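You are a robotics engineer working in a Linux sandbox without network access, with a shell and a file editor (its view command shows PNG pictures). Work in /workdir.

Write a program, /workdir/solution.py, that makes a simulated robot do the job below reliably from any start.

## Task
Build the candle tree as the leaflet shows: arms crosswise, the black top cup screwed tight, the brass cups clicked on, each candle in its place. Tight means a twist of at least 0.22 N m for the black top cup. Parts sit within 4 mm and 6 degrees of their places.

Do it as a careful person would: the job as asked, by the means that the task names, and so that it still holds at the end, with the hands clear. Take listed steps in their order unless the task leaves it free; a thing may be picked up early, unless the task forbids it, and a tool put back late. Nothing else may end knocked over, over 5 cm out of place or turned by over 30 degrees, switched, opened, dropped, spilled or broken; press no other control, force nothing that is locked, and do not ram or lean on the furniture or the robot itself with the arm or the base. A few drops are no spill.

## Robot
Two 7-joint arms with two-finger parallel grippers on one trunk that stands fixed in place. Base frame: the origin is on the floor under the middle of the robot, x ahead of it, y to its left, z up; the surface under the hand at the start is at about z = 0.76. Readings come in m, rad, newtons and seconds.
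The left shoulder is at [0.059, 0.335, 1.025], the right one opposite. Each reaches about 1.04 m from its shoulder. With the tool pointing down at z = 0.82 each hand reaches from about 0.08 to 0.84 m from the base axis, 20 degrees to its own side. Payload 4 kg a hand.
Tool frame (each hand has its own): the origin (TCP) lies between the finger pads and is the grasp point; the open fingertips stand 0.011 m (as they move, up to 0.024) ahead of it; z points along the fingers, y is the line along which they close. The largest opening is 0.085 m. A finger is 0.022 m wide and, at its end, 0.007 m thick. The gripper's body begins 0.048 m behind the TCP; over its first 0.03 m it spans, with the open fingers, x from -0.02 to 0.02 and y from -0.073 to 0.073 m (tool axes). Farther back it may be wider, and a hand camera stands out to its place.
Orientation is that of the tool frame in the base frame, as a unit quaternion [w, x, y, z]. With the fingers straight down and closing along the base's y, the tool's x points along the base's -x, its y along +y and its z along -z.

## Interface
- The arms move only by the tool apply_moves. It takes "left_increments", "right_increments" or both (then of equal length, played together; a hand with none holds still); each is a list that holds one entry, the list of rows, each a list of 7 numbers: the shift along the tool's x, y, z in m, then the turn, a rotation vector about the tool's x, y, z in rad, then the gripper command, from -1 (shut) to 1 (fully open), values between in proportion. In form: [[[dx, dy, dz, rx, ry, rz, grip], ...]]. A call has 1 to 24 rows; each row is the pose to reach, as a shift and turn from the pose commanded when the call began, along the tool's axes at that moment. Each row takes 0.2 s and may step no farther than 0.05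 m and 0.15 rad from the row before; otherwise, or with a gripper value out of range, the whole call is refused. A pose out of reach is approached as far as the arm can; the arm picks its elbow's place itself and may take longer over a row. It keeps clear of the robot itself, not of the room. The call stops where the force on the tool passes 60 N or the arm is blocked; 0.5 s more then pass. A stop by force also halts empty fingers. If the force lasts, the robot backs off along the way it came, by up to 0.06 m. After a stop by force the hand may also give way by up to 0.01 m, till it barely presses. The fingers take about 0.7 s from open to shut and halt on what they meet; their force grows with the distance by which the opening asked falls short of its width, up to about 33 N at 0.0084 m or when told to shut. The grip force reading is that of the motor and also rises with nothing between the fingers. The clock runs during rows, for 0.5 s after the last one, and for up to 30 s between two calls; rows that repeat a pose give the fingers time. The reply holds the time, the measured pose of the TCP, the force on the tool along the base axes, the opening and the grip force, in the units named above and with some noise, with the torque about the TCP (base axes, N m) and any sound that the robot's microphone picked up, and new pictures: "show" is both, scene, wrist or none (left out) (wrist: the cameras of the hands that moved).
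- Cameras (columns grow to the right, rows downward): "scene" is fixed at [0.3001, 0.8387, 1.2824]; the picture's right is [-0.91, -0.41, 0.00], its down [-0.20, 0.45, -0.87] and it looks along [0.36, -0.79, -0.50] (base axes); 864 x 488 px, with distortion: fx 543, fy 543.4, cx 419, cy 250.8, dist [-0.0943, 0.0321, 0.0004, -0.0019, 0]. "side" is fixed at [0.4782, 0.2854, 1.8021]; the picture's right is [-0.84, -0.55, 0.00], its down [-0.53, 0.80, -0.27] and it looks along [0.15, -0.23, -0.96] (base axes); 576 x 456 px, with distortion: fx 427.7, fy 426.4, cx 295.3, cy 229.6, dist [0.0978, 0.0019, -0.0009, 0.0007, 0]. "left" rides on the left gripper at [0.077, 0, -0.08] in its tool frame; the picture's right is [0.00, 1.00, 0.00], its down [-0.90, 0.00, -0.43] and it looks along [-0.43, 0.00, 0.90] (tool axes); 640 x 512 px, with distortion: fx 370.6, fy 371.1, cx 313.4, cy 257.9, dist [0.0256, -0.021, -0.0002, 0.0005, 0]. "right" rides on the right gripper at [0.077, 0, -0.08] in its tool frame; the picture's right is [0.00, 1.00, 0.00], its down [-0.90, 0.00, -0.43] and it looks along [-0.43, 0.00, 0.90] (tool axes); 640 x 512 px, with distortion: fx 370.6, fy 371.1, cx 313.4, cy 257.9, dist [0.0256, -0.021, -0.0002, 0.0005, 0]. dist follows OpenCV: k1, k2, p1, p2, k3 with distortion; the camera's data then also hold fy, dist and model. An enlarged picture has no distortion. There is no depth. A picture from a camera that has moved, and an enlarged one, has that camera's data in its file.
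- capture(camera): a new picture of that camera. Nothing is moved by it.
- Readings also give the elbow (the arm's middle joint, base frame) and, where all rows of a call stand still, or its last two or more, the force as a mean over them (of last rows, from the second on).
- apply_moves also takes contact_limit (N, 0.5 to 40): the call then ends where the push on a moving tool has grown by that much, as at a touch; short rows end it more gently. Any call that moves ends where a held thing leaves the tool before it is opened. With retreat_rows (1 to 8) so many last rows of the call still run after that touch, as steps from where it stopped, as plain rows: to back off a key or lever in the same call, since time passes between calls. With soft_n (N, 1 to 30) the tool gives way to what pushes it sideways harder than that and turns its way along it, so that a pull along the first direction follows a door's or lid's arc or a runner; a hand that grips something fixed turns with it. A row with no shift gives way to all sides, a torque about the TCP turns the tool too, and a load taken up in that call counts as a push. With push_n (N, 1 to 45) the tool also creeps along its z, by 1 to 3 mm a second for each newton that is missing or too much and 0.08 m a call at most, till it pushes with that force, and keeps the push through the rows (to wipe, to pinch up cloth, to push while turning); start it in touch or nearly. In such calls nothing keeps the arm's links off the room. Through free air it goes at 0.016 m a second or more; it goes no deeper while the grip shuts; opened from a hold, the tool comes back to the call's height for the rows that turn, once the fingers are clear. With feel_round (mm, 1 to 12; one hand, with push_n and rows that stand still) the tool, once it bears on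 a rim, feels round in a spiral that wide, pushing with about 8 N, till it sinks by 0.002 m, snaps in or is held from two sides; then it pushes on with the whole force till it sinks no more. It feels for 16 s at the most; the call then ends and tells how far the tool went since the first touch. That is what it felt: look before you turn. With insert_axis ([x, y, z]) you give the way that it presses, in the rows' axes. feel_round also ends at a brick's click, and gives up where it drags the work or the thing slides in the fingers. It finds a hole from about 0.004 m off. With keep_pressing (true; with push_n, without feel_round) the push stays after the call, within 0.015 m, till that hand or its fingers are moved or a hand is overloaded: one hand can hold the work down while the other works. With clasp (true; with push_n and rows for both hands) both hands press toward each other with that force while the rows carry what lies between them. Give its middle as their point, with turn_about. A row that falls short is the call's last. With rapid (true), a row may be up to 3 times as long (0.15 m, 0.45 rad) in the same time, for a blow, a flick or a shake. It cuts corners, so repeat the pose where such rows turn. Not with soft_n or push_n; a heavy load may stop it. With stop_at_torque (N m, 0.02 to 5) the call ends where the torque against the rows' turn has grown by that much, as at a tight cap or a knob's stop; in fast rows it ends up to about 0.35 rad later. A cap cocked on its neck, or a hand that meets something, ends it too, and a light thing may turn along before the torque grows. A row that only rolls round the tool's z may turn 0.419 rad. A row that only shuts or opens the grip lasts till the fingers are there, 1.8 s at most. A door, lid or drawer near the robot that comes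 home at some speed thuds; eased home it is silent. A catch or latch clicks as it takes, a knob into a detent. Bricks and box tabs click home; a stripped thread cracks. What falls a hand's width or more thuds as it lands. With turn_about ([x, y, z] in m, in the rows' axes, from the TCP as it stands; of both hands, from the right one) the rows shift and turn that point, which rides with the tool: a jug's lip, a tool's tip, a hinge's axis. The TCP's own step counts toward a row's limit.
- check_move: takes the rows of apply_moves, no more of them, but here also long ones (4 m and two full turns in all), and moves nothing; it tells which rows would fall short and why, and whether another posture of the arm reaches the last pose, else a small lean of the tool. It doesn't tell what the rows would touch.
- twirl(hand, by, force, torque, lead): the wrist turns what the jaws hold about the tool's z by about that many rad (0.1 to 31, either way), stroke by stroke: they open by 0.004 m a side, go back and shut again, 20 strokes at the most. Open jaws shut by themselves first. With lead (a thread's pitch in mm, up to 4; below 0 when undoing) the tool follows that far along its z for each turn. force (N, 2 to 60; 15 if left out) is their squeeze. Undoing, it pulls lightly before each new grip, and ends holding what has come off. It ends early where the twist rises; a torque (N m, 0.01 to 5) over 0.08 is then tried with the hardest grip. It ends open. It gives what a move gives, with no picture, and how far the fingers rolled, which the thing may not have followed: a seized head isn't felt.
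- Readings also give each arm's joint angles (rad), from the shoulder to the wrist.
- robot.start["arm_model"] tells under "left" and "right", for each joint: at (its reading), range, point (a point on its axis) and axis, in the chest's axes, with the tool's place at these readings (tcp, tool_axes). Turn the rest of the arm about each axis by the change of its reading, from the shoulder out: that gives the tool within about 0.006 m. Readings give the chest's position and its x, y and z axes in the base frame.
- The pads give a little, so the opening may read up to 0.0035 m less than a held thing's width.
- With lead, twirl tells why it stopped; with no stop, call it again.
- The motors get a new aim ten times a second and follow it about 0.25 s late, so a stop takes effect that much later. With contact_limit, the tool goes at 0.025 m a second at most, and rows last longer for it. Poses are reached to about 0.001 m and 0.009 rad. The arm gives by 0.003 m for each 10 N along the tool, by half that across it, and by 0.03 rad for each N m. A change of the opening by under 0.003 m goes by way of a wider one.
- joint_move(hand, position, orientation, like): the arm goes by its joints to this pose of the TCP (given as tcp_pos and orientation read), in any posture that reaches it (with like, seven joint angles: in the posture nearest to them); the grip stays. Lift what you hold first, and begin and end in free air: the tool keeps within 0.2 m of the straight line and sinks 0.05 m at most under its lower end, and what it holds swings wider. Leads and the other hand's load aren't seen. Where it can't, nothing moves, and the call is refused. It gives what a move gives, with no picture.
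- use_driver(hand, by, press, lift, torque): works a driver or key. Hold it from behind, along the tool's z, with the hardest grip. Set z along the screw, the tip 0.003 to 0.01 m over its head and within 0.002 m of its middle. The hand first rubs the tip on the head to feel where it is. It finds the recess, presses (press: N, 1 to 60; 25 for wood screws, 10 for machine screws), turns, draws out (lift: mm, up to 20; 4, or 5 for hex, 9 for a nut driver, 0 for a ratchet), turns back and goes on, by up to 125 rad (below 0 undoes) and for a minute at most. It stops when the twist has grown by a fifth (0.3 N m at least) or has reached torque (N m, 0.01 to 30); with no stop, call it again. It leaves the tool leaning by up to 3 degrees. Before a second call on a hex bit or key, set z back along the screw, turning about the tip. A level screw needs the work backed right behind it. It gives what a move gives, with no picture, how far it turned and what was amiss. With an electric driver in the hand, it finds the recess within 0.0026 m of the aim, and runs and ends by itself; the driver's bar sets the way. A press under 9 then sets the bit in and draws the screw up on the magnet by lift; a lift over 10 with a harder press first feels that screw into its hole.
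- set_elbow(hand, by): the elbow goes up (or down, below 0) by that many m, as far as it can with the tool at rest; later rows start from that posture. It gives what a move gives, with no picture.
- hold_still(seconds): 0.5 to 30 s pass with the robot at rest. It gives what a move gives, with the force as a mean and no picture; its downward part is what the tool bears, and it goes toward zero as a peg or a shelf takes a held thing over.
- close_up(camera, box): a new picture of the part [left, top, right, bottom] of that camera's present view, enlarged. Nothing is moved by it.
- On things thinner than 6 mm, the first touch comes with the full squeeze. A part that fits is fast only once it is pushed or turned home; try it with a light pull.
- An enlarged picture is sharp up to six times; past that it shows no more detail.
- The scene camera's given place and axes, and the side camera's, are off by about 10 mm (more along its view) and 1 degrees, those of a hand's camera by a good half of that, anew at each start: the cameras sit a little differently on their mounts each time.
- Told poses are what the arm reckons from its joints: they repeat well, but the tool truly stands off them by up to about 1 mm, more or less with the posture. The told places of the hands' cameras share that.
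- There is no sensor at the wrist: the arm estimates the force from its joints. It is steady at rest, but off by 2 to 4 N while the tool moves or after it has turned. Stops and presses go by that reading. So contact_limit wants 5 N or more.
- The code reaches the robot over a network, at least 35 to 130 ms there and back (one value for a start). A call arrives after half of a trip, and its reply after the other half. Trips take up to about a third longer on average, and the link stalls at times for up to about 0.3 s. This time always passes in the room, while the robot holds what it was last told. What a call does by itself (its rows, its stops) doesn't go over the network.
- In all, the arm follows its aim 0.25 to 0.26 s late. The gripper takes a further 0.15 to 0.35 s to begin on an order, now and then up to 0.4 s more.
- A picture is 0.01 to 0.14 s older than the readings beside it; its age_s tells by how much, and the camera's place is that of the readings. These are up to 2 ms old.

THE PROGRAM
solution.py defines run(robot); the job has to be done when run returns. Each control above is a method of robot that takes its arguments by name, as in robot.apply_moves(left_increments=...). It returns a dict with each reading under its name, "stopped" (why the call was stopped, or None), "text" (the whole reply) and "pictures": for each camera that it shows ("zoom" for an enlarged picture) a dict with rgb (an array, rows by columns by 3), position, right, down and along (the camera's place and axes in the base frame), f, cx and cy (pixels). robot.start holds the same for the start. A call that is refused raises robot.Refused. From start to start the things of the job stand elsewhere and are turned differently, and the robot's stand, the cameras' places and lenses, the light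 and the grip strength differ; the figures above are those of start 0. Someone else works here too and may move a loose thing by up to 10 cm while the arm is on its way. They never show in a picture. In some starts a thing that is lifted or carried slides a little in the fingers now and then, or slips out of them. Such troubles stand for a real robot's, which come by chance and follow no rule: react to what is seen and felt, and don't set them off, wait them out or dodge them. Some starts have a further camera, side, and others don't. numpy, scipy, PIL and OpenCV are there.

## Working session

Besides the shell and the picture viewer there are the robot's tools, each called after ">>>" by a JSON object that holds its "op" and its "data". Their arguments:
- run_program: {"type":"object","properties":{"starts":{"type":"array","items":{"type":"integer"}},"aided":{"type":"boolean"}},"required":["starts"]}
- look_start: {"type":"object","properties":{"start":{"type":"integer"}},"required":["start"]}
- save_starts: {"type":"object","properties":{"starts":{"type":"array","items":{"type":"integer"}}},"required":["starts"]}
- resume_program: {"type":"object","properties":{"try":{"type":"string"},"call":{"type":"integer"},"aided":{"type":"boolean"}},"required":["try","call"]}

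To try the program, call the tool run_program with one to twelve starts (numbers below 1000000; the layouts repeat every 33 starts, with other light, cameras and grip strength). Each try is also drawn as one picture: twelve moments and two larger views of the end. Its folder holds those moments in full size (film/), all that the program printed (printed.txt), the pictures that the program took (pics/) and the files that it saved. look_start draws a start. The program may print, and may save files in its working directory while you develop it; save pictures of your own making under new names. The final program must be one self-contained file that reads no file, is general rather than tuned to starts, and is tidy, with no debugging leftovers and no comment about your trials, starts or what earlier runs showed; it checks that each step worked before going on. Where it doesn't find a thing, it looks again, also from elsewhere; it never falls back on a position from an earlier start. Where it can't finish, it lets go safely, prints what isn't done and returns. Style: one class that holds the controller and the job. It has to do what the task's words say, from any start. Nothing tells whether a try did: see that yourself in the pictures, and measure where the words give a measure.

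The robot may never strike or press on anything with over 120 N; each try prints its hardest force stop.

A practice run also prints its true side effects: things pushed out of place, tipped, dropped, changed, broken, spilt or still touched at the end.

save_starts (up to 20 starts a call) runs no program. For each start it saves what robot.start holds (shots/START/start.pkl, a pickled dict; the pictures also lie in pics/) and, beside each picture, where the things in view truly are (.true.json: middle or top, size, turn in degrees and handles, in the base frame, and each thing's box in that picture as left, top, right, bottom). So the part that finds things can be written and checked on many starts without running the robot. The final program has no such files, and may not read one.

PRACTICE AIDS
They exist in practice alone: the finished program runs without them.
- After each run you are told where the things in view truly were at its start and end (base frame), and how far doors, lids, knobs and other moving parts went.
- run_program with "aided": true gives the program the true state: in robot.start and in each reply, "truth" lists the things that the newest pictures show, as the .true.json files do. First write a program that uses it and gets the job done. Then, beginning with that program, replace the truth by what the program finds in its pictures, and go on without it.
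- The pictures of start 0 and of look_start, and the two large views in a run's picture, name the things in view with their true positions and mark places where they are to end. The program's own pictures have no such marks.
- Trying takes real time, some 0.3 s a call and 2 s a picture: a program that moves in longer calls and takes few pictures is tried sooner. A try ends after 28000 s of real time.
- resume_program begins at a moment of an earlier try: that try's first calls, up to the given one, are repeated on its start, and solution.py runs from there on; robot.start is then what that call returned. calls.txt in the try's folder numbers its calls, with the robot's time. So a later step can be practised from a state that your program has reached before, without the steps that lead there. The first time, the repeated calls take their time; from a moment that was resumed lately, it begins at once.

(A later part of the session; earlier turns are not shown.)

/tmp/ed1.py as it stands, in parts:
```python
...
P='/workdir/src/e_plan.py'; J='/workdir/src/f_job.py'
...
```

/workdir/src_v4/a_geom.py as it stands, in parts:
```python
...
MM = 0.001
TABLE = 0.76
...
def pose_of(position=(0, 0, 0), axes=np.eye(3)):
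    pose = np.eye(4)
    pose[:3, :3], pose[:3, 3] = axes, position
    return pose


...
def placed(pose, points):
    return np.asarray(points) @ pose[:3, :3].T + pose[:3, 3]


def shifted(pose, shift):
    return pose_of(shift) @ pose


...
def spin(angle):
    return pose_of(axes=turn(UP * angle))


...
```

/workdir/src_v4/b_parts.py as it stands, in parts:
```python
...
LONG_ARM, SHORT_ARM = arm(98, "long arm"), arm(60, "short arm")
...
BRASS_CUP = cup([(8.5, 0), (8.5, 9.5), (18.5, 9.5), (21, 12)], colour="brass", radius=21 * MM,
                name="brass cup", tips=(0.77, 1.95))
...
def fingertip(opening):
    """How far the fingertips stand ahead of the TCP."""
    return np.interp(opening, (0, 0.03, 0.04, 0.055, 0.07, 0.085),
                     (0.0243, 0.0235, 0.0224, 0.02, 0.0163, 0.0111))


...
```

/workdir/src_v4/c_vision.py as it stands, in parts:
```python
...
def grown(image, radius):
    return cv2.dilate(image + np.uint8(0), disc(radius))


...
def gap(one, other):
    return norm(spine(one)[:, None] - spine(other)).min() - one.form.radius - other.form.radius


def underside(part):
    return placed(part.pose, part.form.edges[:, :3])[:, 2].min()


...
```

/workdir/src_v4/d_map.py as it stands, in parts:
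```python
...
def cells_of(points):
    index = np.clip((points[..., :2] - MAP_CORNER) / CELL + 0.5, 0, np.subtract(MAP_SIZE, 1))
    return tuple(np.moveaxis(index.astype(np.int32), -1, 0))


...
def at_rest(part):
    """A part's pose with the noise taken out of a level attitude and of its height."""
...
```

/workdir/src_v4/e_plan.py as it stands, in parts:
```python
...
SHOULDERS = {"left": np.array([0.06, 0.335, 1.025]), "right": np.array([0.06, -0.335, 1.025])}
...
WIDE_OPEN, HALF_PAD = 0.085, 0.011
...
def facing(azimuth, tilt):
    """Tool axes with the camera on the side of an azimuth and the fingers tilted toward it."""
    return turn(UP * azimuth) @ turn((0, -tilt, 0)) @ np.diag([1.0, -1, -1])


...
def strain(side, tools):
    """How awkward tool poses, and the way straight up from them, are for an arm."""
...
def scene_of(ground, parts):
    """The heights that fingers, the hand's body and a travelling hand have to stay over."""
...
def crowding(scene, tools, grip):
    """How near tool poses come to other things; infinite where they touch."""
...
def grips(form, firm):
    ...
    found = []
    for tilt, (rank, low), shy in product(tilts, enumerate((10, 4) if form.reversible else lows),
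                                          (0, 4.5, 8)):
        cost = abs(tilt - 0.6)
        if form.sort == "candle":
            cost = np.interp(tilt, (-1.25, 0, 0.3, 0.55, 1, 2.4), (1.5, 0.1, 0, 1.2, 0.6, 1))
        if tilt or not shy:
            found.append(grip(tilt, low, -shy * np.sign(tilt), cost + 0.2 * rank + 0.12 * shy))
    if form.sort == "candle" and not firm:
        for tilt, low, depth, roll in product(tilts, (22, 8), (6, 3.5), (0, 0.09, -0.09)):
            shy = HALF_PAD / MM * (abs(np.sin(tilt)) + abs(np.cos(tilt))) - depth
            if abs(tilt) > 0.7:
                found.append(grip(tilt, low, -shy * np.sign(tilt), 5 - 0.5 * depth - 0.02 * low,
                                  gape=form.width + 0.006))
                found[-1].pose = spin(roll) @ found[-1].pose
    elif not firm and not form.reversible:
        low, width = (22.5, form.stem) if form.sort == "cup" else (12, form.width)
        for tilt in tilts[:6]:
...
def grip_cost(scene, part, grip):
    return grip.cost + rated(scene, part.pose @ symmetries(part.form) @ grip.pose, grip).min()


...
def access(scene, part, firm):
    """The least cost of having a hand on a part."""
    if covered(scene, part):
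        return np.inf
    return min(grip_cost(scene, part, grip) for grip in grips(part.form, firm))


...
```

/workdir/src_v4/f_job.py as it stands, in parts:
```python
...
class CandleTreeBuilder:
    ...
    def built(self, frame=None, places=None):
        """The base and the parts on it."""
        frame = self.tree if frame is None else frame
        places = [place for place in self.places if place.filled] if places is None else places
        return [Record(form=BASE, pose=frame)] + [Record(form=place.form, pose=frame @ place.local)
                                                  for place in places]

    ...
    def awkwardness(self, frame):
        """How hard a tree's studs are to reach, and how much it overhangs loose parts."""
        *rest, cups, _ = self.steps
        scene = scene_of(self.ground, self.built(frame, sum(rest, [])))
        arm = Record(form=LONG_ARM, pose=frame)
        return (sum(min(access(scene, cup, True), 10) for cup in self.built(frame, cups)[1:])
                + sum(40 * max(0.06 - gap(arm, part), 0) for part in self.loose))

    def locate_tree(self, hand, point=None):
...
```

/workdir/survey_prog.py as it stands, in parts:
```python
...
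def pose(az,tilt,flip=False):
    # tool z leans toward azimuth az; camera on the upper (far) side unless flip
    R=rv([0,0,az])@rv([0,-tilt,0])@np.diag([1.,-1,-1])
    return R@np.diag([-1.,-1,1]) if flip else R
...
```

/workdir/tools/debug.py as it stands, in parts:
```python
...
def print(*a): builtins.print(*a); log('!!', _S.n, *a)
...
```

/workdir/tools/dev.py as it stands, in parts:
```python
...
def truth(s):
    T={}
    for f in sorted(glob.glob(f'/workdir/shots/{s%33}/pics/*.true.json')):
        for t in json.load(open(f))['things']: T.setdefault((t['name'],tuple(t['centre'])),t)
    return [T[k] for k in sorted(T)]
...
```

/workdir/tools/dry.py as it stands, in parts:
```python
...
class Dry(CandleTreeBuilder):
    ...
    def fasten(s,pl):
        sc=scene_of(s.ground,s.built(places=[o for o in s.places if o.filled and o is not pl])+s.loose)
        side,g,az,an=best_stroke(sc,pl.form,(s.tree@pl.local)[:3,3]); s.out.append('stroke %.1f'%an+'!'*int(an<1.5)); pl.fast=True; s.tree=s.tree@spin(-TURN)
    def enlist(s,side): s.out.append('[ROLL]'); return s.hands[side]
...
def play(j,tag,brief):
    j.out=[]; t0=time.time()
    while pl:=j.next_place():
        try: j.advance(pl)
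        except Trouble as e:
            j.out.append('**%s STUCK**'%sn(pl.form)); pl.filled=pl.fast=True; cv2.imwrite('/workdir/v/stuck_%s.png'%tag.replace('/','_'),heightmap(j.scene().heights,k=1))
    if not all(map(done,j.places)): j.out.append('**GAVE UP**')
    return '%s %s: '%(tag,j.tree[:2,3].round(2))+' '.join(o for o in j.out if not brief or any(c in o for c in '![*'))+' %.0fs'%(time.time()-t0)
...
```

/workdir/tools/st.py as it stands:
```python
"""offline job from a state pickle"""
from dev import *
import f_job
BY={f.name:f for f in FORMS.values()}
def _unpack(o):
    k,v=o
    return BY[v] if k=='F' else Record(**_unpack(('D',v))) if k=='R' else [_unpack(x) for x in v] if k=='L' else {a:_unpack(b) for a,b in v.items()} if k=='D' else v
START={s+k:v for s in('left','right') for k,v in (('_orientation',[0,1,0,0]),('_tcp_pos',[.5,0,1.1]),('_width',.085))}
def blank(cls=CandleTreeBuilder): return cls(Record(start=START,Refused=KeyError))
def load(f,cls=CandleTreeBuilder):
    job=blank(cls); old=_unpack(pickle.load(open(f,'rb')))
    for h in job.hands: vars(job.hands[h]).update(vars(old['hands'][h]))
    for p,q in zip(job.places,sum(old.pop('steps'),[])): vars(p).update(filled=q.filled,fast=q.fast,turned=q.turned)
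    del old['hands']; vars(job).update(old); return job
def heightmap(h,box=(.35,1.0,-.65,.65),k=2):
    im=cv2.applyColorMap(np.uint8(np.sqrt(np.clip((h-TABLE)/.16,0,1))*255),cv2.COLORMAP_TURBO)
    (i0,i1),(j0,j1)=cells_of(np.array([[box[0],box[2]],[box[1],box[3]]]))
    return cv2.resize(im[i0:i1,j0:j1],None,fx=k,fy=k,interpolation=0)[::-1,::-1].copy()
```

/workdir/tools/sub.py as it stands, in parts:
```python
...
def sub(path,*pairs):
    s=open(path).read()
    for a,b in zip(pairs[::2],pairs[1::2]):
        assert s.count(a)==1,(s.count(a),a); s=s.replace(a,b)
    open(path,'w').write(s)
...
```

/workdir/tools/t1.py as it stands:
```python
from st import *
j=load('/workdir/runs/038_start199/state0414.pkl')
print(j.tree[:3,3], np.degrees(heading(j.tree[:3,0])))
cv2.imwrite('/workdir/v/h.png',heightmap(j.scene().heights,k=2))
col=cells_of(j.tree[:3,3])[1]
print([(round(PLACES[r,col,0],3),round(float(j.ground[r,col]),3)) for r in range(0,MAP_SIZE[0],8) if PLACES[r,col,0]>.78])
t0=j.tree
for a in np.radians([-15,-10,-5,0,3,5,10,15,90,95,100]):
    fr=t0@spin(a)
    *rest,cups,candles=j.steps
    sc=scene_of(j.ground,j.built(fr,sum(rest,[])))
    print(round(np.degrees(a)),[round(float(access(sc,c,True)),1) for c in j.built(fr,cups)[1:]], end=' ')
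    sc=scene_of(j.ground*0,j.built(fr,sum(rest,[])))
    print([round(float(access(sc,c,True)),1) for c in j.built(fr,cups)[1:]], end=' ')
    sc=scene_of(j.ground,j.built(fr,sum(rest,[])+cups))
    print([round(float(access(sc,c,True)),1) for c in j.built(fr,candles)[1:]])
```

View /workdir/v/h.png

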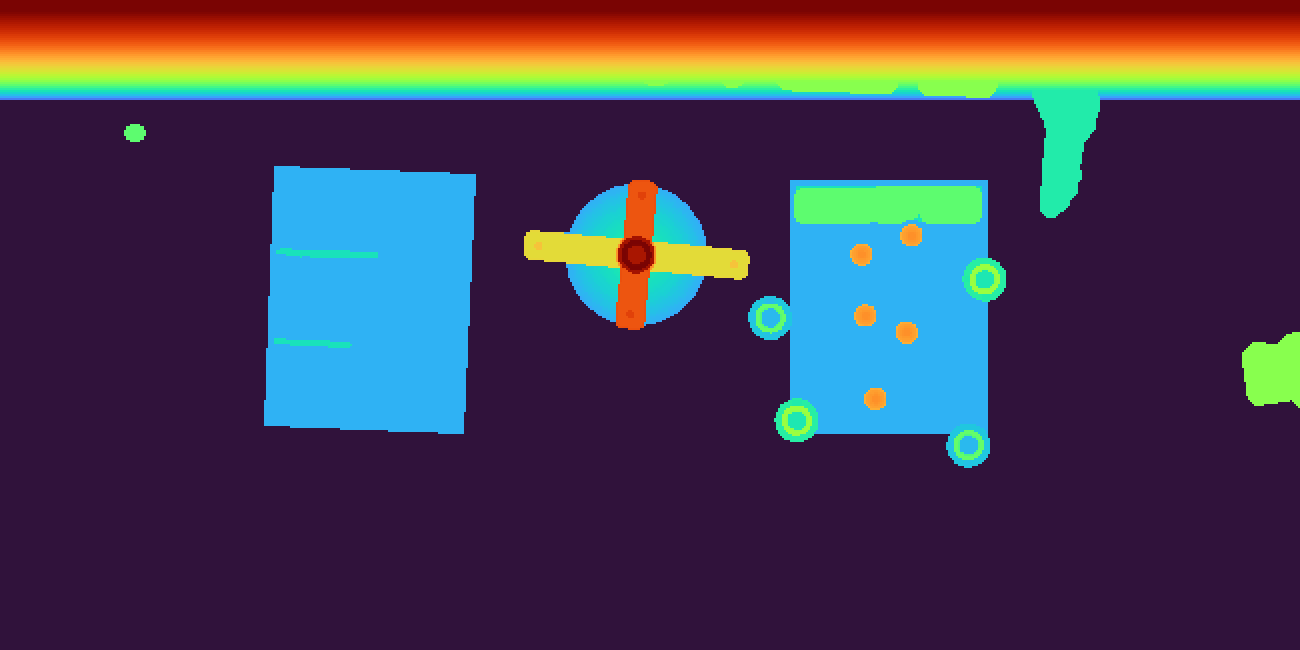

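```bash
cd /workdir/tools && cat > t2.py <<'E'
from st import *
j=load('/workdir/runs/038_start199/state0414.pkl')
form=BRASS_CUP
def grip(tilt, low, offset, cost=0, width=form.width, gape=None, azimuth=0.0):
        axes = facing(azimuth, tilt)
        touch = offset * MM, 0, low * MM + HALF_PAD * np.abs(axes[2]).sum()
        return Record(pose=pose_of(touch - axes[:, 2] * (fingertip(width) - HALF_PAD), axes),
                      width=width, gape=gape or max(width + 0.013, 2 * form.radius + 0.008), cost=cost)
fr=j.tree@spin(np.radians(4))
*rest,cups,candles=j.steps
sc=scene_of(j.ground,j.built(fr,sum(rest,[])))
cup=j.built(fr,cups)[-1]
az=np.arange(-90,91,7.5)
print('tilt shy side',*['%5.0f'%a for a in az])
for tilt in (0,.15,.3,.42,.55,.66,.78,.9,1,1.12,1.25):
  for shy in (0,):
    g=grip(tilt,14.5,-shy)
    tools=np.array([pose_of(cup.pose[:3,3])@spin(np.radians(a))@g.pose for a in az])
    print('%.2f %.0f crowd '%(tilt,shy),*['%5.1f'%c if c<np.inf else '    .' for c in crowding(sc,tools,g)])
    for side in SHOULDERS:
        print('%.2f %.0f %5s '%(tilt,shy,side),*['%5.1f'%c if c<np.inf else '    .' for c in strain(side,tools)])
E
python t2.py
```

```text
tilt shy side   -90   -82   -75   -68   -60   -52   -45   -38   -30   -22   -15    -8     0     8    15    22    30    38    45    52    60    68    75    82    90
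0.00 0 crowd      .     .     .     .     .   1.0   0.3   0.0   0.0   0.0   0.0   0.0   0.0   0.0   0.0   0.0   0.0   0.0   0.3   1.0     .     .     .     .     .
0.00 0  left      .     .     .     .     .     .     .     .     .     .     .     .     .     .     .     .     .     .     .     .     .     .     .     .     .
0.00 0 right      .     .     .     .     .     .     .     .     .     .     .     .     .     .     .     .     .     .     .     .     .     .     .     .     .
0.15 0 crowd      .     .     .     .     .   1.0   0.3   0.0   0.0   0.0   0.0   0.0   0.0   0.0   0.0   0.0   0.0   0.3   1.0     .     .     .     .     .     .
0.15 0  left      .     .     .     .     .     .     .     .     .     .     .     .     .     .     .     .     .     .     .     .     .     .     .     .     .
0.15 0 right      .     .     .     .     .     .     .     .     .     .     .     .     .     .     .     .     .     .     .     .     .     .     .     .     .
0.30 0 crowd      .     .     .     .     .     .   1.4   0.7   0.7   0.4   0.4   0.4   0.4   0.4   0.4   0.4   0.7   1.4     .     .     .     .     .     .     .
0.30 0  left      .     .     .     .     .     .     .     .     .     .     .     .     .     .     .     .     .     .     .     .     .     .     .     .     .
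0.30 0 right      .     .     .     .     .     .     .     .     .     .     .     .     .     .     .     .     .     .     .     .     .     .     .     .     .
0.42 0 crowd      .     .     .     .     .     .     .   2.5   1.8   1.5   1.5   1.5   1.5   1.5   1.5   1.8   1.8   4.5     .     .     .     .     .     .     .
0.42 0  left      .     .     .     .     .     .   1.6   1.3   1.2   1.1   1.2   1.4   1.7     .     .     .     .     .     .     .     .     .     .     .     .
0.42 0 right      .     .     .     .     .     .     .     .     .     .     .     .     .     .   1.6   1.5   1.5   1.6     .     .     .     .     .     .     .
0.55 0 crowd      .     .     .     .     .     .     .     .     .     .     .     .     .     .     .     .     .     .     .     .     .     .     .     .     .
0.55 0  left      .     .     .   1.8   1.1   0.5   0.2   0.0   0.0   0.0   0.0   0.0   0.2   0.7   1.3     .     .     .     .     .     .     .     .     .     .
0.55 0 right      .     .     .     .     .     .     .     .     .     .   1.8   1.1   0.6   0.2   0.1   0.0   0.0   0.1   0.3   0.8   1.3     .     .     .     .
0.66 0 crowd      .     .     .     .     .     .     .     .     .     .     .     .     .     .     .     .     .     .     .     .     .     .     .     .     .
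0.66 0  left      .     .   1.9   0.9   0.2   0.0   0.0   0.0   0.0   0.0   0.0   0.0   0.0   0.0   0.3   1.2     .     .     .     .     .     .     .     .     .
0.66 0 right      .     .     .     .     .     .     .     .     .   1.7   0.8   0.2   0.0   0.0   0.0   0.0   0.0   0.0   0.0   0.0   0.3   1.1     .     .     .
0.78 0 crowd      .     .     .     .     .     .     .     .     .     .     .     .     .     .     .     .     .     .     .     .     .     .     .     .     .
0.78 0  left      .     .   1.2   0.2   0.1   0.0   0.0   0.1   0.2   0.3   0.2   0.0   0.0   0.0   0.1   0.4   1.5     .     .     .     .     .     .     .     .
0.78 0 right      .     .     .     .     .     .     .     .     .   0.9   0.1   0.0   0.0   0.0   0.1   0.2   0.2   0.1   0.0   0.0   0.1   0.3   1.3     .     .
0.90 0 crowd      .     .     .     .     .     .     .     .     .     .     .     .     .     .     .     .     .     .     .     .     .     .     .     .     .
0.90 0  left      .   1.9   0.6   0.1   0.1   0.0   0.0   0.2   0.5   0.7   0.4   0.2   0.0   0.0   0.1   0.1   0.9     .     .     .     .     .     .     .     .
0.90 0 right      .     .     .     .     .     .     .     .   1.5   0.3   0.1   0.0   0.0   0.1   0.4   0.6   0.6   0.3   0.0   0.0   0.1   0.1   0.7   2.0     .
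1.00 0 crowd      .     .     .     .     .     .     .     .     .     .     .     .     .     .     .     .     .     .     .     .     .     .     .     .     .
1.00 0  left      .   1.6   0.2   0.1   0.1   0.0   0.0   0.2   0.4   0.4   0.3   0.1   0.0   0.0   0.1   0.1   0.6   2.0     .     .     .     .     .     .     .
1.00 0 right      .     .     .     .     .     .     .     .   1.2   0.1   0.1   0.0   0.0   0.1   0.3   0.5   0.4   0.2   0.0   0.0   0.1   0.1   0.3   1.7     .
1.12 0 crowd    3.4     .     .     .     .     .     .     .     .     .     .     .     .     .     .     .     .     .     .     .     .     .     .     .   3.4
1.12 0  left      .   1.4   0.1   0.1   0.1   0.0   0.0   0.0   0.0   0.0   0.0   0.0   0.0   0.0   0.1   0.1   0.2   1.8     .     .     .     .     .     .     .
1.12 0 right      .     .     .     .     .     .     .     .   0.9   0.1   0.1   0.0   0.0   0.0   0.0   0.1   0.0   0.0   0.0   0.0   0.1   0.1   0.1   1.4     .
1.25 0 crowd    3.0     .     .     .     .     .     .     .     .     .     .     .     .     .     .     .     .     .     .     .     .     .     .     .   3.0
1.25 0  left      .   1.2   0.1   0.1   0.1   0.0   0.0   0.0   0.0   0.0   0.0   0.0   0.0   0.0   0.1   0.1   0.1   1.7     .     .     .     .     .     .     .
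1.25 0 right      .     .     .     .     .     .     .     .   0.7   0.1   0.1   0.0   0.0   0.0   0.0   0.0   0.0   0.0   0.0   0.0   0.1   0.1   0.1   1.2     .
```

```bash
cd /workdir/tools && nproc && cat > t3.py <<'E'
from st import *
from multiprocessing import Pool
j=load('/workdir/runs/038_start199/state0414.pkl')
form=BRASS_CUP
def grip(tilt, low, offset, cost=0, width=form.width, gape=None, azimuth=0.0):
        axes = facing(azimuth, tilt)
        touch = offset * MM, 0, low * MM + HALF_PAD * np.abs(axes[2]).sum()
        return Record(pose=pose_of(touch - axes[:, 2] * (fingertip(width) - HALF_PAD), axes),
                      width=width, gape=gape or max(width + 0.013, 2 * form.radius + 0.008), cost=cost)
G=[(t,l,0) for t in (0,.3,.42,.48,.55,.66,.78,1,1.25) for l in (14.5,18.5)]
*rest,cups,candles=j.steps
def one(a):
    x,y,yaw=a
    fr=pose_of((x,y,TABLE))@spin(np.radians(yaw))
    sc=scene_of(j.ground*0,j.built(fr,sum(rest,[])))
    C=j.built(fr,cups)[1:]
    far=[max(C[:2],key=lambda c:c.pose[0,3]),max(C[2:],key=lambda c:c.pose[0,3])]
    return [[grip_cost(sc,c,grip(*g)) for g in G] for c in far]
A=list(product((.70,.72,.74,.76,.78,.80,.82,.84),(0,.1,.2),range(-90,90,10)))
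R=np.array(Pool(2).map(one,A)).reshape(8,3,18,2,-1)
pickle.dump((G,R),open('/workdir/v/acc.pkl','wb'))
E
time python t3.py && cat > t4.py <<'E'
import pickle,numpy as np
G,R=pickle.load(open('/workdir/v/acc.pkl','rb'))
old=[i for i,g in enumerate(G) if g[1]==14.5 and g[0] in (0,.3,.55,.78,1,1.25)]
sets={'old':old,'+.42':old+[G.index((.42,14.5,0))],'+high':old+[i for i,g in enumerate(G) if g[0] in (.55,.78)],'all':list(range(len(G)))}
f=lambda c:'#' if c==np.inf else str(int(min(c,9)))
for k,s in sets.items():
    print(k,'(long | short) y=0, .1, .2')
    for ix,x in enumerate((.70,.72,.74,.76,.78,.80,.82,.84)):
        print(x.__format__('.2f'),*[''.join(f(R[ix,iy,a,c,s].min()) for a in range(18)) for c in (0,1) for iy in range(3)])
E
python t4.py
```

```text
2
old (long | short) y=0, .1, .2
0.70 000000001#10000000 000000002210000000 000000011110000000 111110000000001111 000000000000000000 000000000000000000
0.72 000000002#20000000 000000013#20000000 000000012221000000 432210000000001223 000000000000000111 000000000000000000
0.74 000000013#31000000 00000001###1000000 00000002##21000000 #33311000000011333 111111000000011111 000000000000000000
0.76 00000002###2000000 00000002###2000000 00000003###3000000 #43311000000011334 #43221000000011334 111111000000011111
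0.78 00000002###2000000 00000003###3000000 0000000#####000000 #53321000000012335 ##332100000001233# ##222110000011234#
0.80 0000000#####000000 0000000#####000000 0000011#####100000 ##333100000001333# ##333110000011334# ##43321000001233##
0.82 0000011#####110000 0000011#####110000 000001######210000 ##433110000011334# ##433210000012334# ###3321000001233##
0.84 0000011#####110000 0000012#####210000 000002#######10000 ###3321000001233## ###3321000001233## ###3331100011334##
+.42 (long | short) y=0, .1, .2
0.70 000000001#10000000 000000002210000000 000000011110000000 111110000000001111 000000000000000000 000000000000000000
0.72 000000002#20000000 000000013#20000000 000000012221000000 222210000000001222 000000000000000111 000000000000000000
0.74 000000013#31000000 00000001###1000000 00000002##21000000 222211000000011222 111111000000011111 000000000000000000
0.76 00000002###2000000 00000002###2000000 00000003###3000000 #33311000000011333 112121000000011222 111111000000011111
0.78 00000002###2000000 00000003###3000000 0000000#####000000 #53321000000012335 222221000000012222 111111100000111111
0.80 0000000#####000000 0000000#####000000 0000011#####100000 ##333100000001333# ##333110000011334# 222222100000122222
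0.82 0000011#####110000 0000011#####110000 000001######210000 ##433110000011334# ##433210000012334# ##33321000001233##
0.84 0000011#####110000 0000012#####210000 000002#######10000 ###3321000001233## ###3321000001233## ###3331100011334##
+high (long | short) y=0, .1, .2
0.70 000000001210000000 000000001110000000 000000011110000000 111110000000001111 000000000000000000 000000000000000000
0.72 000000001310000000 000000012210000000 000000012211000000 111110000000001111 000000000000000111 000000000000000000
0.74 000000012#21000000 000000013#11000000 00000002##21000000 111111000000011111 111111000000011111 000000000000000000
0.76 000000013#31000000 00000002##21000000 00000003##31000000 111111000000011111 111111000000011111 111111000000011111
0.78 00000002###2000000 00000003###1000000 0000000####2000000 222221000000012222 111121000000011111 111111100000111111
0.80 00000003###3000000 0000000####2000000 0000011####3100000 #43331000000013334 112121100000111112 111112100000111111
0.82 0000011#####110000 0000011#####110000 000001######210000 ##433110000011334# 222232100000122222 111122100000111111
0.84 0000011#####110000 0000012#####210000 000002######310000 ###3321000001233## ##43321000001233## 222233110001122222
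all (long | short) y=0, .1, .2
0.70 000000001210000000 000000001110000000 000000001110000000 000000000000000000 000000000000000000 000000000000000000
0.72 000000001310000000 000000002210000000 000000002210000000 000000000000000000 000000000000000000 000000000000000000
0.74 000000002#20000000 000000003#10000000 000000013221000000 000000000000000000 000000000000000000 000000000000000000
0.76 000000003#30000000 00000001##21000000 00000002##31000000 111110000000001111 000000000000000000 000000000000000000
0.78 00000001###1000000 00000002###1000000 0000000####2000000 222220000000002222 000000000000000011 000000000000000000
0.80 00000003###3000000 0000000####2000000 0000001####3100000 #43330000000003334 111110100000101111 000000100000000000
0.82 0000001#####100000 0000001#####100000 000000######200000 ##433110000011334# 222221100000112222 111111100000111111
0.84 0000001#####100000 0000002#####200000 000001######300000 ###3311000001133## ##43321000001233## 222222110001122222
real	0m20.244s
user	0m35.922s
sys	0m3.236s
```

```bash
cd /workdir/tools && cat sub.py && python - <<'E'
from sub import *
sub('/workdir/src/e_plan.py','''    if form.sort == "candle" and not firm:
''','''    if form is BRASS_CUP and firm:
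        found += [grip(tilt, low, 0, 0.25 * (low - 13))
                  for tilt, low in product((0.42, 0.48, 0.56, 0.66), (14.5, 18.5))]
    elif form.sort == "candle" and not firm:
''')
sub('/workdir/src/f_job.py','''        """How hard a tree's studs are to reach, and how much it overhangs loose parts."""
        *rest, cups, _ = self.steps
        scene = scene_of(self.ground, self.built(frame, sum(rest, [])))
        arm = Record(form=LONG_ARM, pose=frame)
        return (sum(min(access(scene, cup, True), 10) for cup in self.built(frame, cups)[1:])
                + sum(40 * max(0.06 - gap(arm, part), 0) for part in self.loose))
''','''        """How much a tree overhangs loose parts, and how hard its studs will be to reach.

        Tightening the top cup will have turned it a little by then.
        """
        *rest, cups, _ = self.steps
        arm = Record(form=LONG_ARM, pose=frame)
        cost = sum(40 * max(0.06 - gap(arm, part), 0) for part in self.loose)
        for later in (frame @ spin(-0.1), frame @ spin(-0.3)):
            scene = scene_of(self.ground, self.built(later, sum(rest, [])))
            cost += sum(min(access(scene, cup, True), 20) / 2
                        for cup in self.built(later, cups)[1:])
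        return cost
''')
sub('/workdir/tools/dry.py','side,g,az,an=best_stroke','_,side,g,az,an=best_stroke')
E
python t1.py | tail -11; cd /workdir; python tools/build.py 10 runs/038_start199/state0414.pkl
```

```text
import re
def sub(path,*pairs):
    s=open(path).read()
    for a,b in zip(pairs[::2],pairs[1::2]):
        assert s.count(a)==1,(s.count(a),a); s=s.replace(a,b)
    open(path,'w').write(s)
def redef(path,*texts):
    """replace whole def (function or method) by name; 'name:' prefix line picks another old name"""
    s=open(path).read()
    for t in texts:
        t=t.strip('\n'); old=None
        if re.match(r'\w+:\n',t+'\n'): old,t=(t+'\n').split(':\n',1); t=t.rstrip('\n')
        name=old or re.search(r'def (\w+)',t)[1]
        m=re.search(r'^( *)def %s\(.*\n(?:(?:\1 .*)?\n)*'%name,s,re.M); assert m,name
        tail=m[0][len(m[0].rstrip('\n')):]
        s=s[:m.start()]+(t+tail if t else '')+s[m.end():]
    open(path,'w').write(s)
-15 [0.1, 0.1, 0.1, 2.3] [0.1, 0.1, 0.1, 2.3] [0.4, 0.0, 0.0, 0.7, 0.6]
-10 [0.1, 0.1, 0.1, 2.3] [0.1, 0.1, 0.1, 2.3] [0.1, 0.0, 0.0, 0.8, 0.6]
-5 [0.1, 0.1, 0.1, 2.3] [0.1, 0.1, 0.1, 2.3] [0.0, 0.0, 0.0, 0.8, 0.6]
0 [0.1, 0.1, 0.1, 2.2] [0.1, 0.1, 0.1, 2.2] [0.0, 0.0, 0.0, 0.8, 0.6]
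3 [0.1, 0.1, 0.1, 2.2] [0.1, 0.1, 0.1, 2.2] [0.0, 0.0, 0.0, 0.8, 0.6]
5 [0.1, 0.1, 0.1, 2.2] [0.1, 0.1, 0.1, 2.2] [0.0, 0.0, 0.0, 0.8, 0.6]
10 [0.1, 0.1, 0.1, 2.2] [0.1, 0.1, 0.1, 2.2] [0.0, 0.0, 0.0, 0.8, 0.6]
15 [0.1, 0.1, 0.1, 2.3] [0.1, 0.1, 0.1, 2.3] [0.0, 0.1, 0.0, 0.8, 0.6]
90 [0.1, inf, 0.1, 0.1] [0.1, inf, 0.1, 0.1] [0.0, 2.3, 0.2, 0.3, 0.6]
95 [0.1, inf, 0.1, 0.1] [0.1, inf, 0.1, 0.1] [0.0, 2.2, 0.6, 0.2, 0.6]
100 [0.1, inf, 0.1, 0.1] [0.1, inf, 0.1, 0.1] [0.0, 2.1, 0.6, 0.1, 0.6]
1953 lines
```

>>> {"op": "resume_program", "data": {"try": "038_start199", "call": 414, "aided": true}}

```text
start 199: the program ran to its end; ended at 831 s after 143 calls; force stops 0; side effects: none; picture: runs/039_start199/film.png
truly, at the start (base frame, m): candle tree base middle [0.747, 0.014, 0.831], turned -86.0 degrees; wide green bead middle [0.565, 0.071, 0.775], turned 124.0 degrees; round red bead middle [0.681, 0.13, 0.778], turned -71.0 degrees; slim white bead middle [0.537, 0.261, 0.772], turned 88.0 degrees; long wooden arm middle [0.735, 0.437, 0.775], turned 82.0 degrees; short wooden arm middle [0.684, 0.266, 0.784], turned -17.0 degrees; green taper candle middle [0.601, -0.227, 0.807], turned 7.0 degrees; green taper candle middle [0.684, -0.217, 0.807], turned 92.0 degrees; white taper candle middle [0.764, -0.263, 0.807], turned -146.0 degrees; white taper candle middle [0.667, -0.258, 0.807], turned -111.0 degrees; red taper candle middle [0.745, -0.213, 0.807], turned 25.0 degrees; black top cup middle [0.615, -0.058, 0.775], turned 163.0 degrees; brass candle cup middle [0.58, -0.148, 0.784], turned 96.0 degrees; brass candle cup middle [0.555, -0.32, 0.775], turned -52.0 degrees; brass candle cup middle [0.681, -0.122, 0.775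], turned 37.0 degrees; brass candle cup middle [0.72, -0.336, 0.784], turned -74.0 degrees
truly, at the end (base frame, m): candle tree base middle [0.744, 0.013, 0.831], turned -95.0 degrees; wide green bead middle [0.744, 0.013, 0.797], turned 107.0 degrees; round red bead middle [0.744, 0.013, 0.84], turned -94.0 degrees; slim white bead middle [0.744, 0.013, 0.881], turned -171.0 degrees; long wooden arm middle [0.744, 0.012, 0.821], turned -96.0 degrees; short wooden arm middle [0.743, 0.012, 0.867], turned -6.0 degrees; green taper candle middle [0.601, -0.227, 0.807], turned 7.0 degrees; green taper candle middle [0.684, -0.217, 0.807], turned 92.0 degrees; white taper candle middle [0.764, -0.263, 0.807], turned -146.0 degrees; white taper candle middle [0.667, -0.258, 0.807], turned -111.0 degrees; red taper candle middle [0.745, -0.213, 0.807], turned 25.0 degrees; black top cup middle [0.744, 0.013, 0.909], turned 113.0 degrees; brass candle cup middle [0.803, 0.006, 0.883], turned 121.0 degrees; brass candle cup middle [0.734, -0.085, 0.837], turned -16.0 degrees; brass candle cup middle [0.753, 0.11, 0.837], turned 22.0 degrees; brass candle cup middle [0.684, 0.019, 0.883], turned -94.0 degrees
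```

```bash
cd /workdir && awk '/^ take/{n++} n==1' runs/039_start199/log.txt | cut -c1-170; grep "^ take\|TRUTH\|^==" runs/039_start199/log.txt | cut -c1-700
```

```text
 take brass cup [578.6 -147.9 784.0] lean 0 left cost 2.2 tilt 0.48 [-5.8 0.0 44.5] twist 0.0>0.1 to [803.9 7.0 866.5]
      #416 657s l travel 19 [574.2 -145.0 853.2] F [ 0.2  0.6 -1.4] Tz -0.03 w50.4 q [ 0.9  0.8  0.3  1.4 -0.4  0.5  0.3]
   #417 fit sight brass cup q0.49 moved [2.1 -0.1 -0.2] [ 5.  -2.9  0.1] err [0.7 0.0 -0.2] tilt 6/0
   sight cover 0.94
      #418 659s l take 3 [576.4 -145.0 814.4] F [ 1.2 -0.1 -0.7] Tz 0.04 w50.4
   #419 fit sight brass cup q0.83 moved [0.2 0.3 0.2] [-0.  -0.2  0. ] err [0.8 0.3 0.2] tilt 0/0
   sight cover 0.97
      #420 660s l settle 2 [576.3 -145.1 813.5] F [ 2.  -0.1 -0.8] Tz 0.02 w50.4
      #421 661s l settle 1 [576.7 -143.8 813.5] F [ 1.8 -0.7 -0.9] Tz 0.03 w50.4
      #422 663s l set_fingers 3 [576.5 -144.2 813.2] F [ 1.2 -0.2 -0.6] Tz 0.05 w27.6
      #423 667s l travel 17 [761.0 23.3 988.6] F [ 0.8 -0.9 -0.1] Tz 0.06 w27.6 q [ 0.6  0.8  0.5  0.9 -0.4  1.   0.1]
   #424 fit look_in_hand brass cup q0.83 moved [0.0 -0.1 -1.1] [ 0.2 -0.1  0.1] err [1.1 0.4 0.1] tilt 0/0
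   #425 fit locate_tree tree q0.58 moved [0.0 -0.1 0.7] [ 0.3 -0.2 -0.2] err [0.2 -0.4 -0.8] tilt 0/0 dyaw -0.5
   #426 fit locate_tree tree q0.60 moved [-0.1 0.1 0.0] [ 0.  -0.  -0.2] err [0.2 -0.4 -0.8] tilt 0/0 dyaw -0.8
      #427 671s l travel 12 [799.6 9.3 930.3] F [ 1.4 -1.4 -1. ] Tz 0.03 w27.6 q [ 0.6  1.   0.5  0.8 -0.5  1.   0.1]
   #428 fit look_in_hand brass cup q0.82 moved [-0.0 -0.0 -0.0] [-0. -0. -0.] err [0.5 0.2 0.8] tilt 0/0
      #429 672s l settle 2 [799.2 8.6 921.2] F [ 1.2 -1.5 -0.6] Tz -0.03 w27.6
      #430 674s l lower 7 [800.1 8.8 916.3] F [0.4 0.  4.4] Tz 0.17 w27.3
 slide_on brass cup True [0.9 -0.2 5.6]
      #431 676s l press 2 [800.4 8.7 915.8] F [0.  0.4 5.5] Tz 0.24 w26.8
      #432 676s l press 2 [800.5 8.5 915.4] F [-1.3  0.7  6.9] Tz 0.23 w26.8
      #433 677s l press 2 [800.4 8.6 915.0] F [-0.2  0.4  7.5] Tz 0.23 w26.8
      #434 678s l press 2 [800.2 8.7 912.1] F [-0.1  0.2  6. ] Tz 0.2 w26.8 heard: snap
      #435 679s l ease_off 2 [800.5 8.5 912.0] F [-0.5  0.3  0.2] Tz 0.04 w26.8
 click_on True
      #436 681s l set_fingers 3 [800.2 8.7 911.7] F [-1.2  0.9  0. ] Tz 0.03 w50.4
      #437 682s l set_fingers 3 [800.2 8.7 911.8] F [-1.1  1.   0. ] Tz 0.09 w33.3
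      #438 683s l level 2 [804.0 6.8 905.9] F [-1.5  1.1  3.9] Tz 0.2 w33.3
      #439 684s l press 2 [803.9 6.8 905.9] F [-0.5  1.1  4.3] Tz 0.19 w33.3
      #440 685s l press 2 [804.2 6.8 905.8] F [-2.6  1.2  5.3] Tz 0.09 w33.5
      #441 686s l press 2 [804.2 6.8 905.7] F [-1.9  1.5  6.7] Tz 0.03 w33.5
      #442 687s l press 2 [804.1 6.8 905.7] F [-2.2  1.8  7.6] Tz 0.04 w33.5
      #443 688s l press 2 [804.1 6.8 905.6] F [-3.   2.2  9.4] Tz 0.07 w33.5
      #444 689s l press 2 [803.8 6.9 905.4] F [-1.9  2.3  9.3] Tz 0.12 w33.5
      #445 690s l press 2 [803.6 7.1 905.2] F [-2.2  1.9  9.8] Tz 0.04 w33.5
      #446 691s l press 2 [803.6 7.1 905.1] F [-2.9  1.9 12. ] Tz 0.03 w34.1
      #447 692s l press 2 [803.6 7.2 905.0] F [-3.3  2.4 13. ] Tz -0.03 w34.1
      #448 693s l ease_off 2 [803.7 6.9 905.4] F [-1.2  1.6  3.5] Tz 0.13 w33.5
      #449 694s l set_fingers 3 [803.6 7.2 904.7] F [-1.2  2.1 -0.6] Tz -0.05 w50.4
      #450 696s l rise 4 [804.1 7.9 945.3] F [-0.7  2.5 -0.2] Tz -0.08 w50.4
   #451 fit sight brass cup q0.87 moved [-0.3 -0.3 0.8] [-0.4 -0.   0.1] err [0.8 0.7 0.0] tilt 0/0
   sight cover 0.95
== #451 696s real 1397s filled 7
== #414 0s real 1300s filled 6
 take brass cup [578.6 -147.9 784.0] lean 0 left cost 2.2 tilt 0.48 [-5.8 0.0 44.5] twist 0.0>0.1 to [803.9 7.0 866.5]
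== #451 696s real 1397s filled 7
 take brass cup [681.0 -121.4 775.0] lean 0 left cost 0.2 tilt 0.55 [-6.6 0.0 40.3] twist 0.5>-0.1 to [754.3 110.5 821.2]
== #487 739s real 1493s filled 8
 take brass cup [553.7 -319.5 775.0] lean 0 left cost 0.3 tilt 0.78 [-8.8 0.0 39.0] twist 0.5>0.7 to [734.7 -84.4 822.8]
== #520 781s real 1586s filled 9
 take brass cup [719.5 -335.8 784.0] lean 0 right cost 0.2 tilt 0.55 [-6.6 0.0 40.3] twist 0.8>-0.1 to [684.3 19.0 868.2]
== #556 830s real 1692s filled 10
TRUTH candle [744 13 831] y-95.0 t0; round [744 13 840] y-94.0 t0; slim [744 13 881] y-171.0 t0; long [744 12 821] y-96.0 t0; short [743 12 867] y-6.0 t0; black [744 13 909] y113.0 t0; brass [803 6 883] y121.0 t0; brass [734 -85 837] y-16.0 t0; brass [753 110 837] y22.0 t0; brass [684 19 883] y-94.0 t0;
```

```bash
cd /workdir/tools && cat > dry2.py <<'E'
"""dry2.py first last: planning alone with random drag, jitter, and a moved part"""
import dry
from dry import *
def one(seed):
    n=seed%33; r=np.random.default_rng(seed)
    j=blank(Dry); j.ground,j.area,P=pickle.load(open(f'/workdir/world/{n}.pkl','rb')); P=[Record(form=BY[n],pose=p,sure=True) for n,p in P]
    for p in P: p.pose=shifted(at_rest(p),np.r_[r.normal(0,.0007,2),0])
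    tag=''
    if r.random()<.7:
        for _ in range(200):
            p=P[0] if r.random()<.15 else P[r.integers(len(P))]
            a=r.uniform(0,7); d=r.uniform(.04,.1)*np.array([np.cos(a),np.sin(a),0])
            sc=scene_of(j.ground,[q for q in P if q is not p]); pose=shifted(p.pose,d)
            h=grown(sc.heights,3)[cells_of(placed(pose,p.form.skin))]
            if np.ptp(h)<.002 and abs(h[0]-underside(p))<.003:
                p.pose=pose; tag=' moved '+p.form.name; break
    base=P.pop(0); j.loose=P; yaw=np.radians([t for t in truth(n) if 'base' in t['name']][0]['yaw'])
    j.tree=min([pose_of((*base.pose[:2,3],TABLE))@spin(yaw+a) for a in (0,np.pi/2)],key=j.awkwardness)
    dry.TURN=r.uniform(0,.32)
    return play(j,'%d L%d t%.2f%s'%(seed,n,dry.TURN,tag),True)
if __name__=='__main__':
    os.system('rm -f /workdir/v/stuck*')
    for r in Pool(2).imap(one,range(int(sys.argv[1]),int(sys.argv[2]))): print(r,flush=True)
E
OMP_NUM_THREADS=1 timeout 3000 python dry2.py 0 132 > /workdir/v/dry2.txt 2>&1; grep -c . /workdir/v/dry2.txt
```

```text
Still running in the background as job /tmp/bash_jobs.1000/6903cd8a5302 (pid 9032).
```

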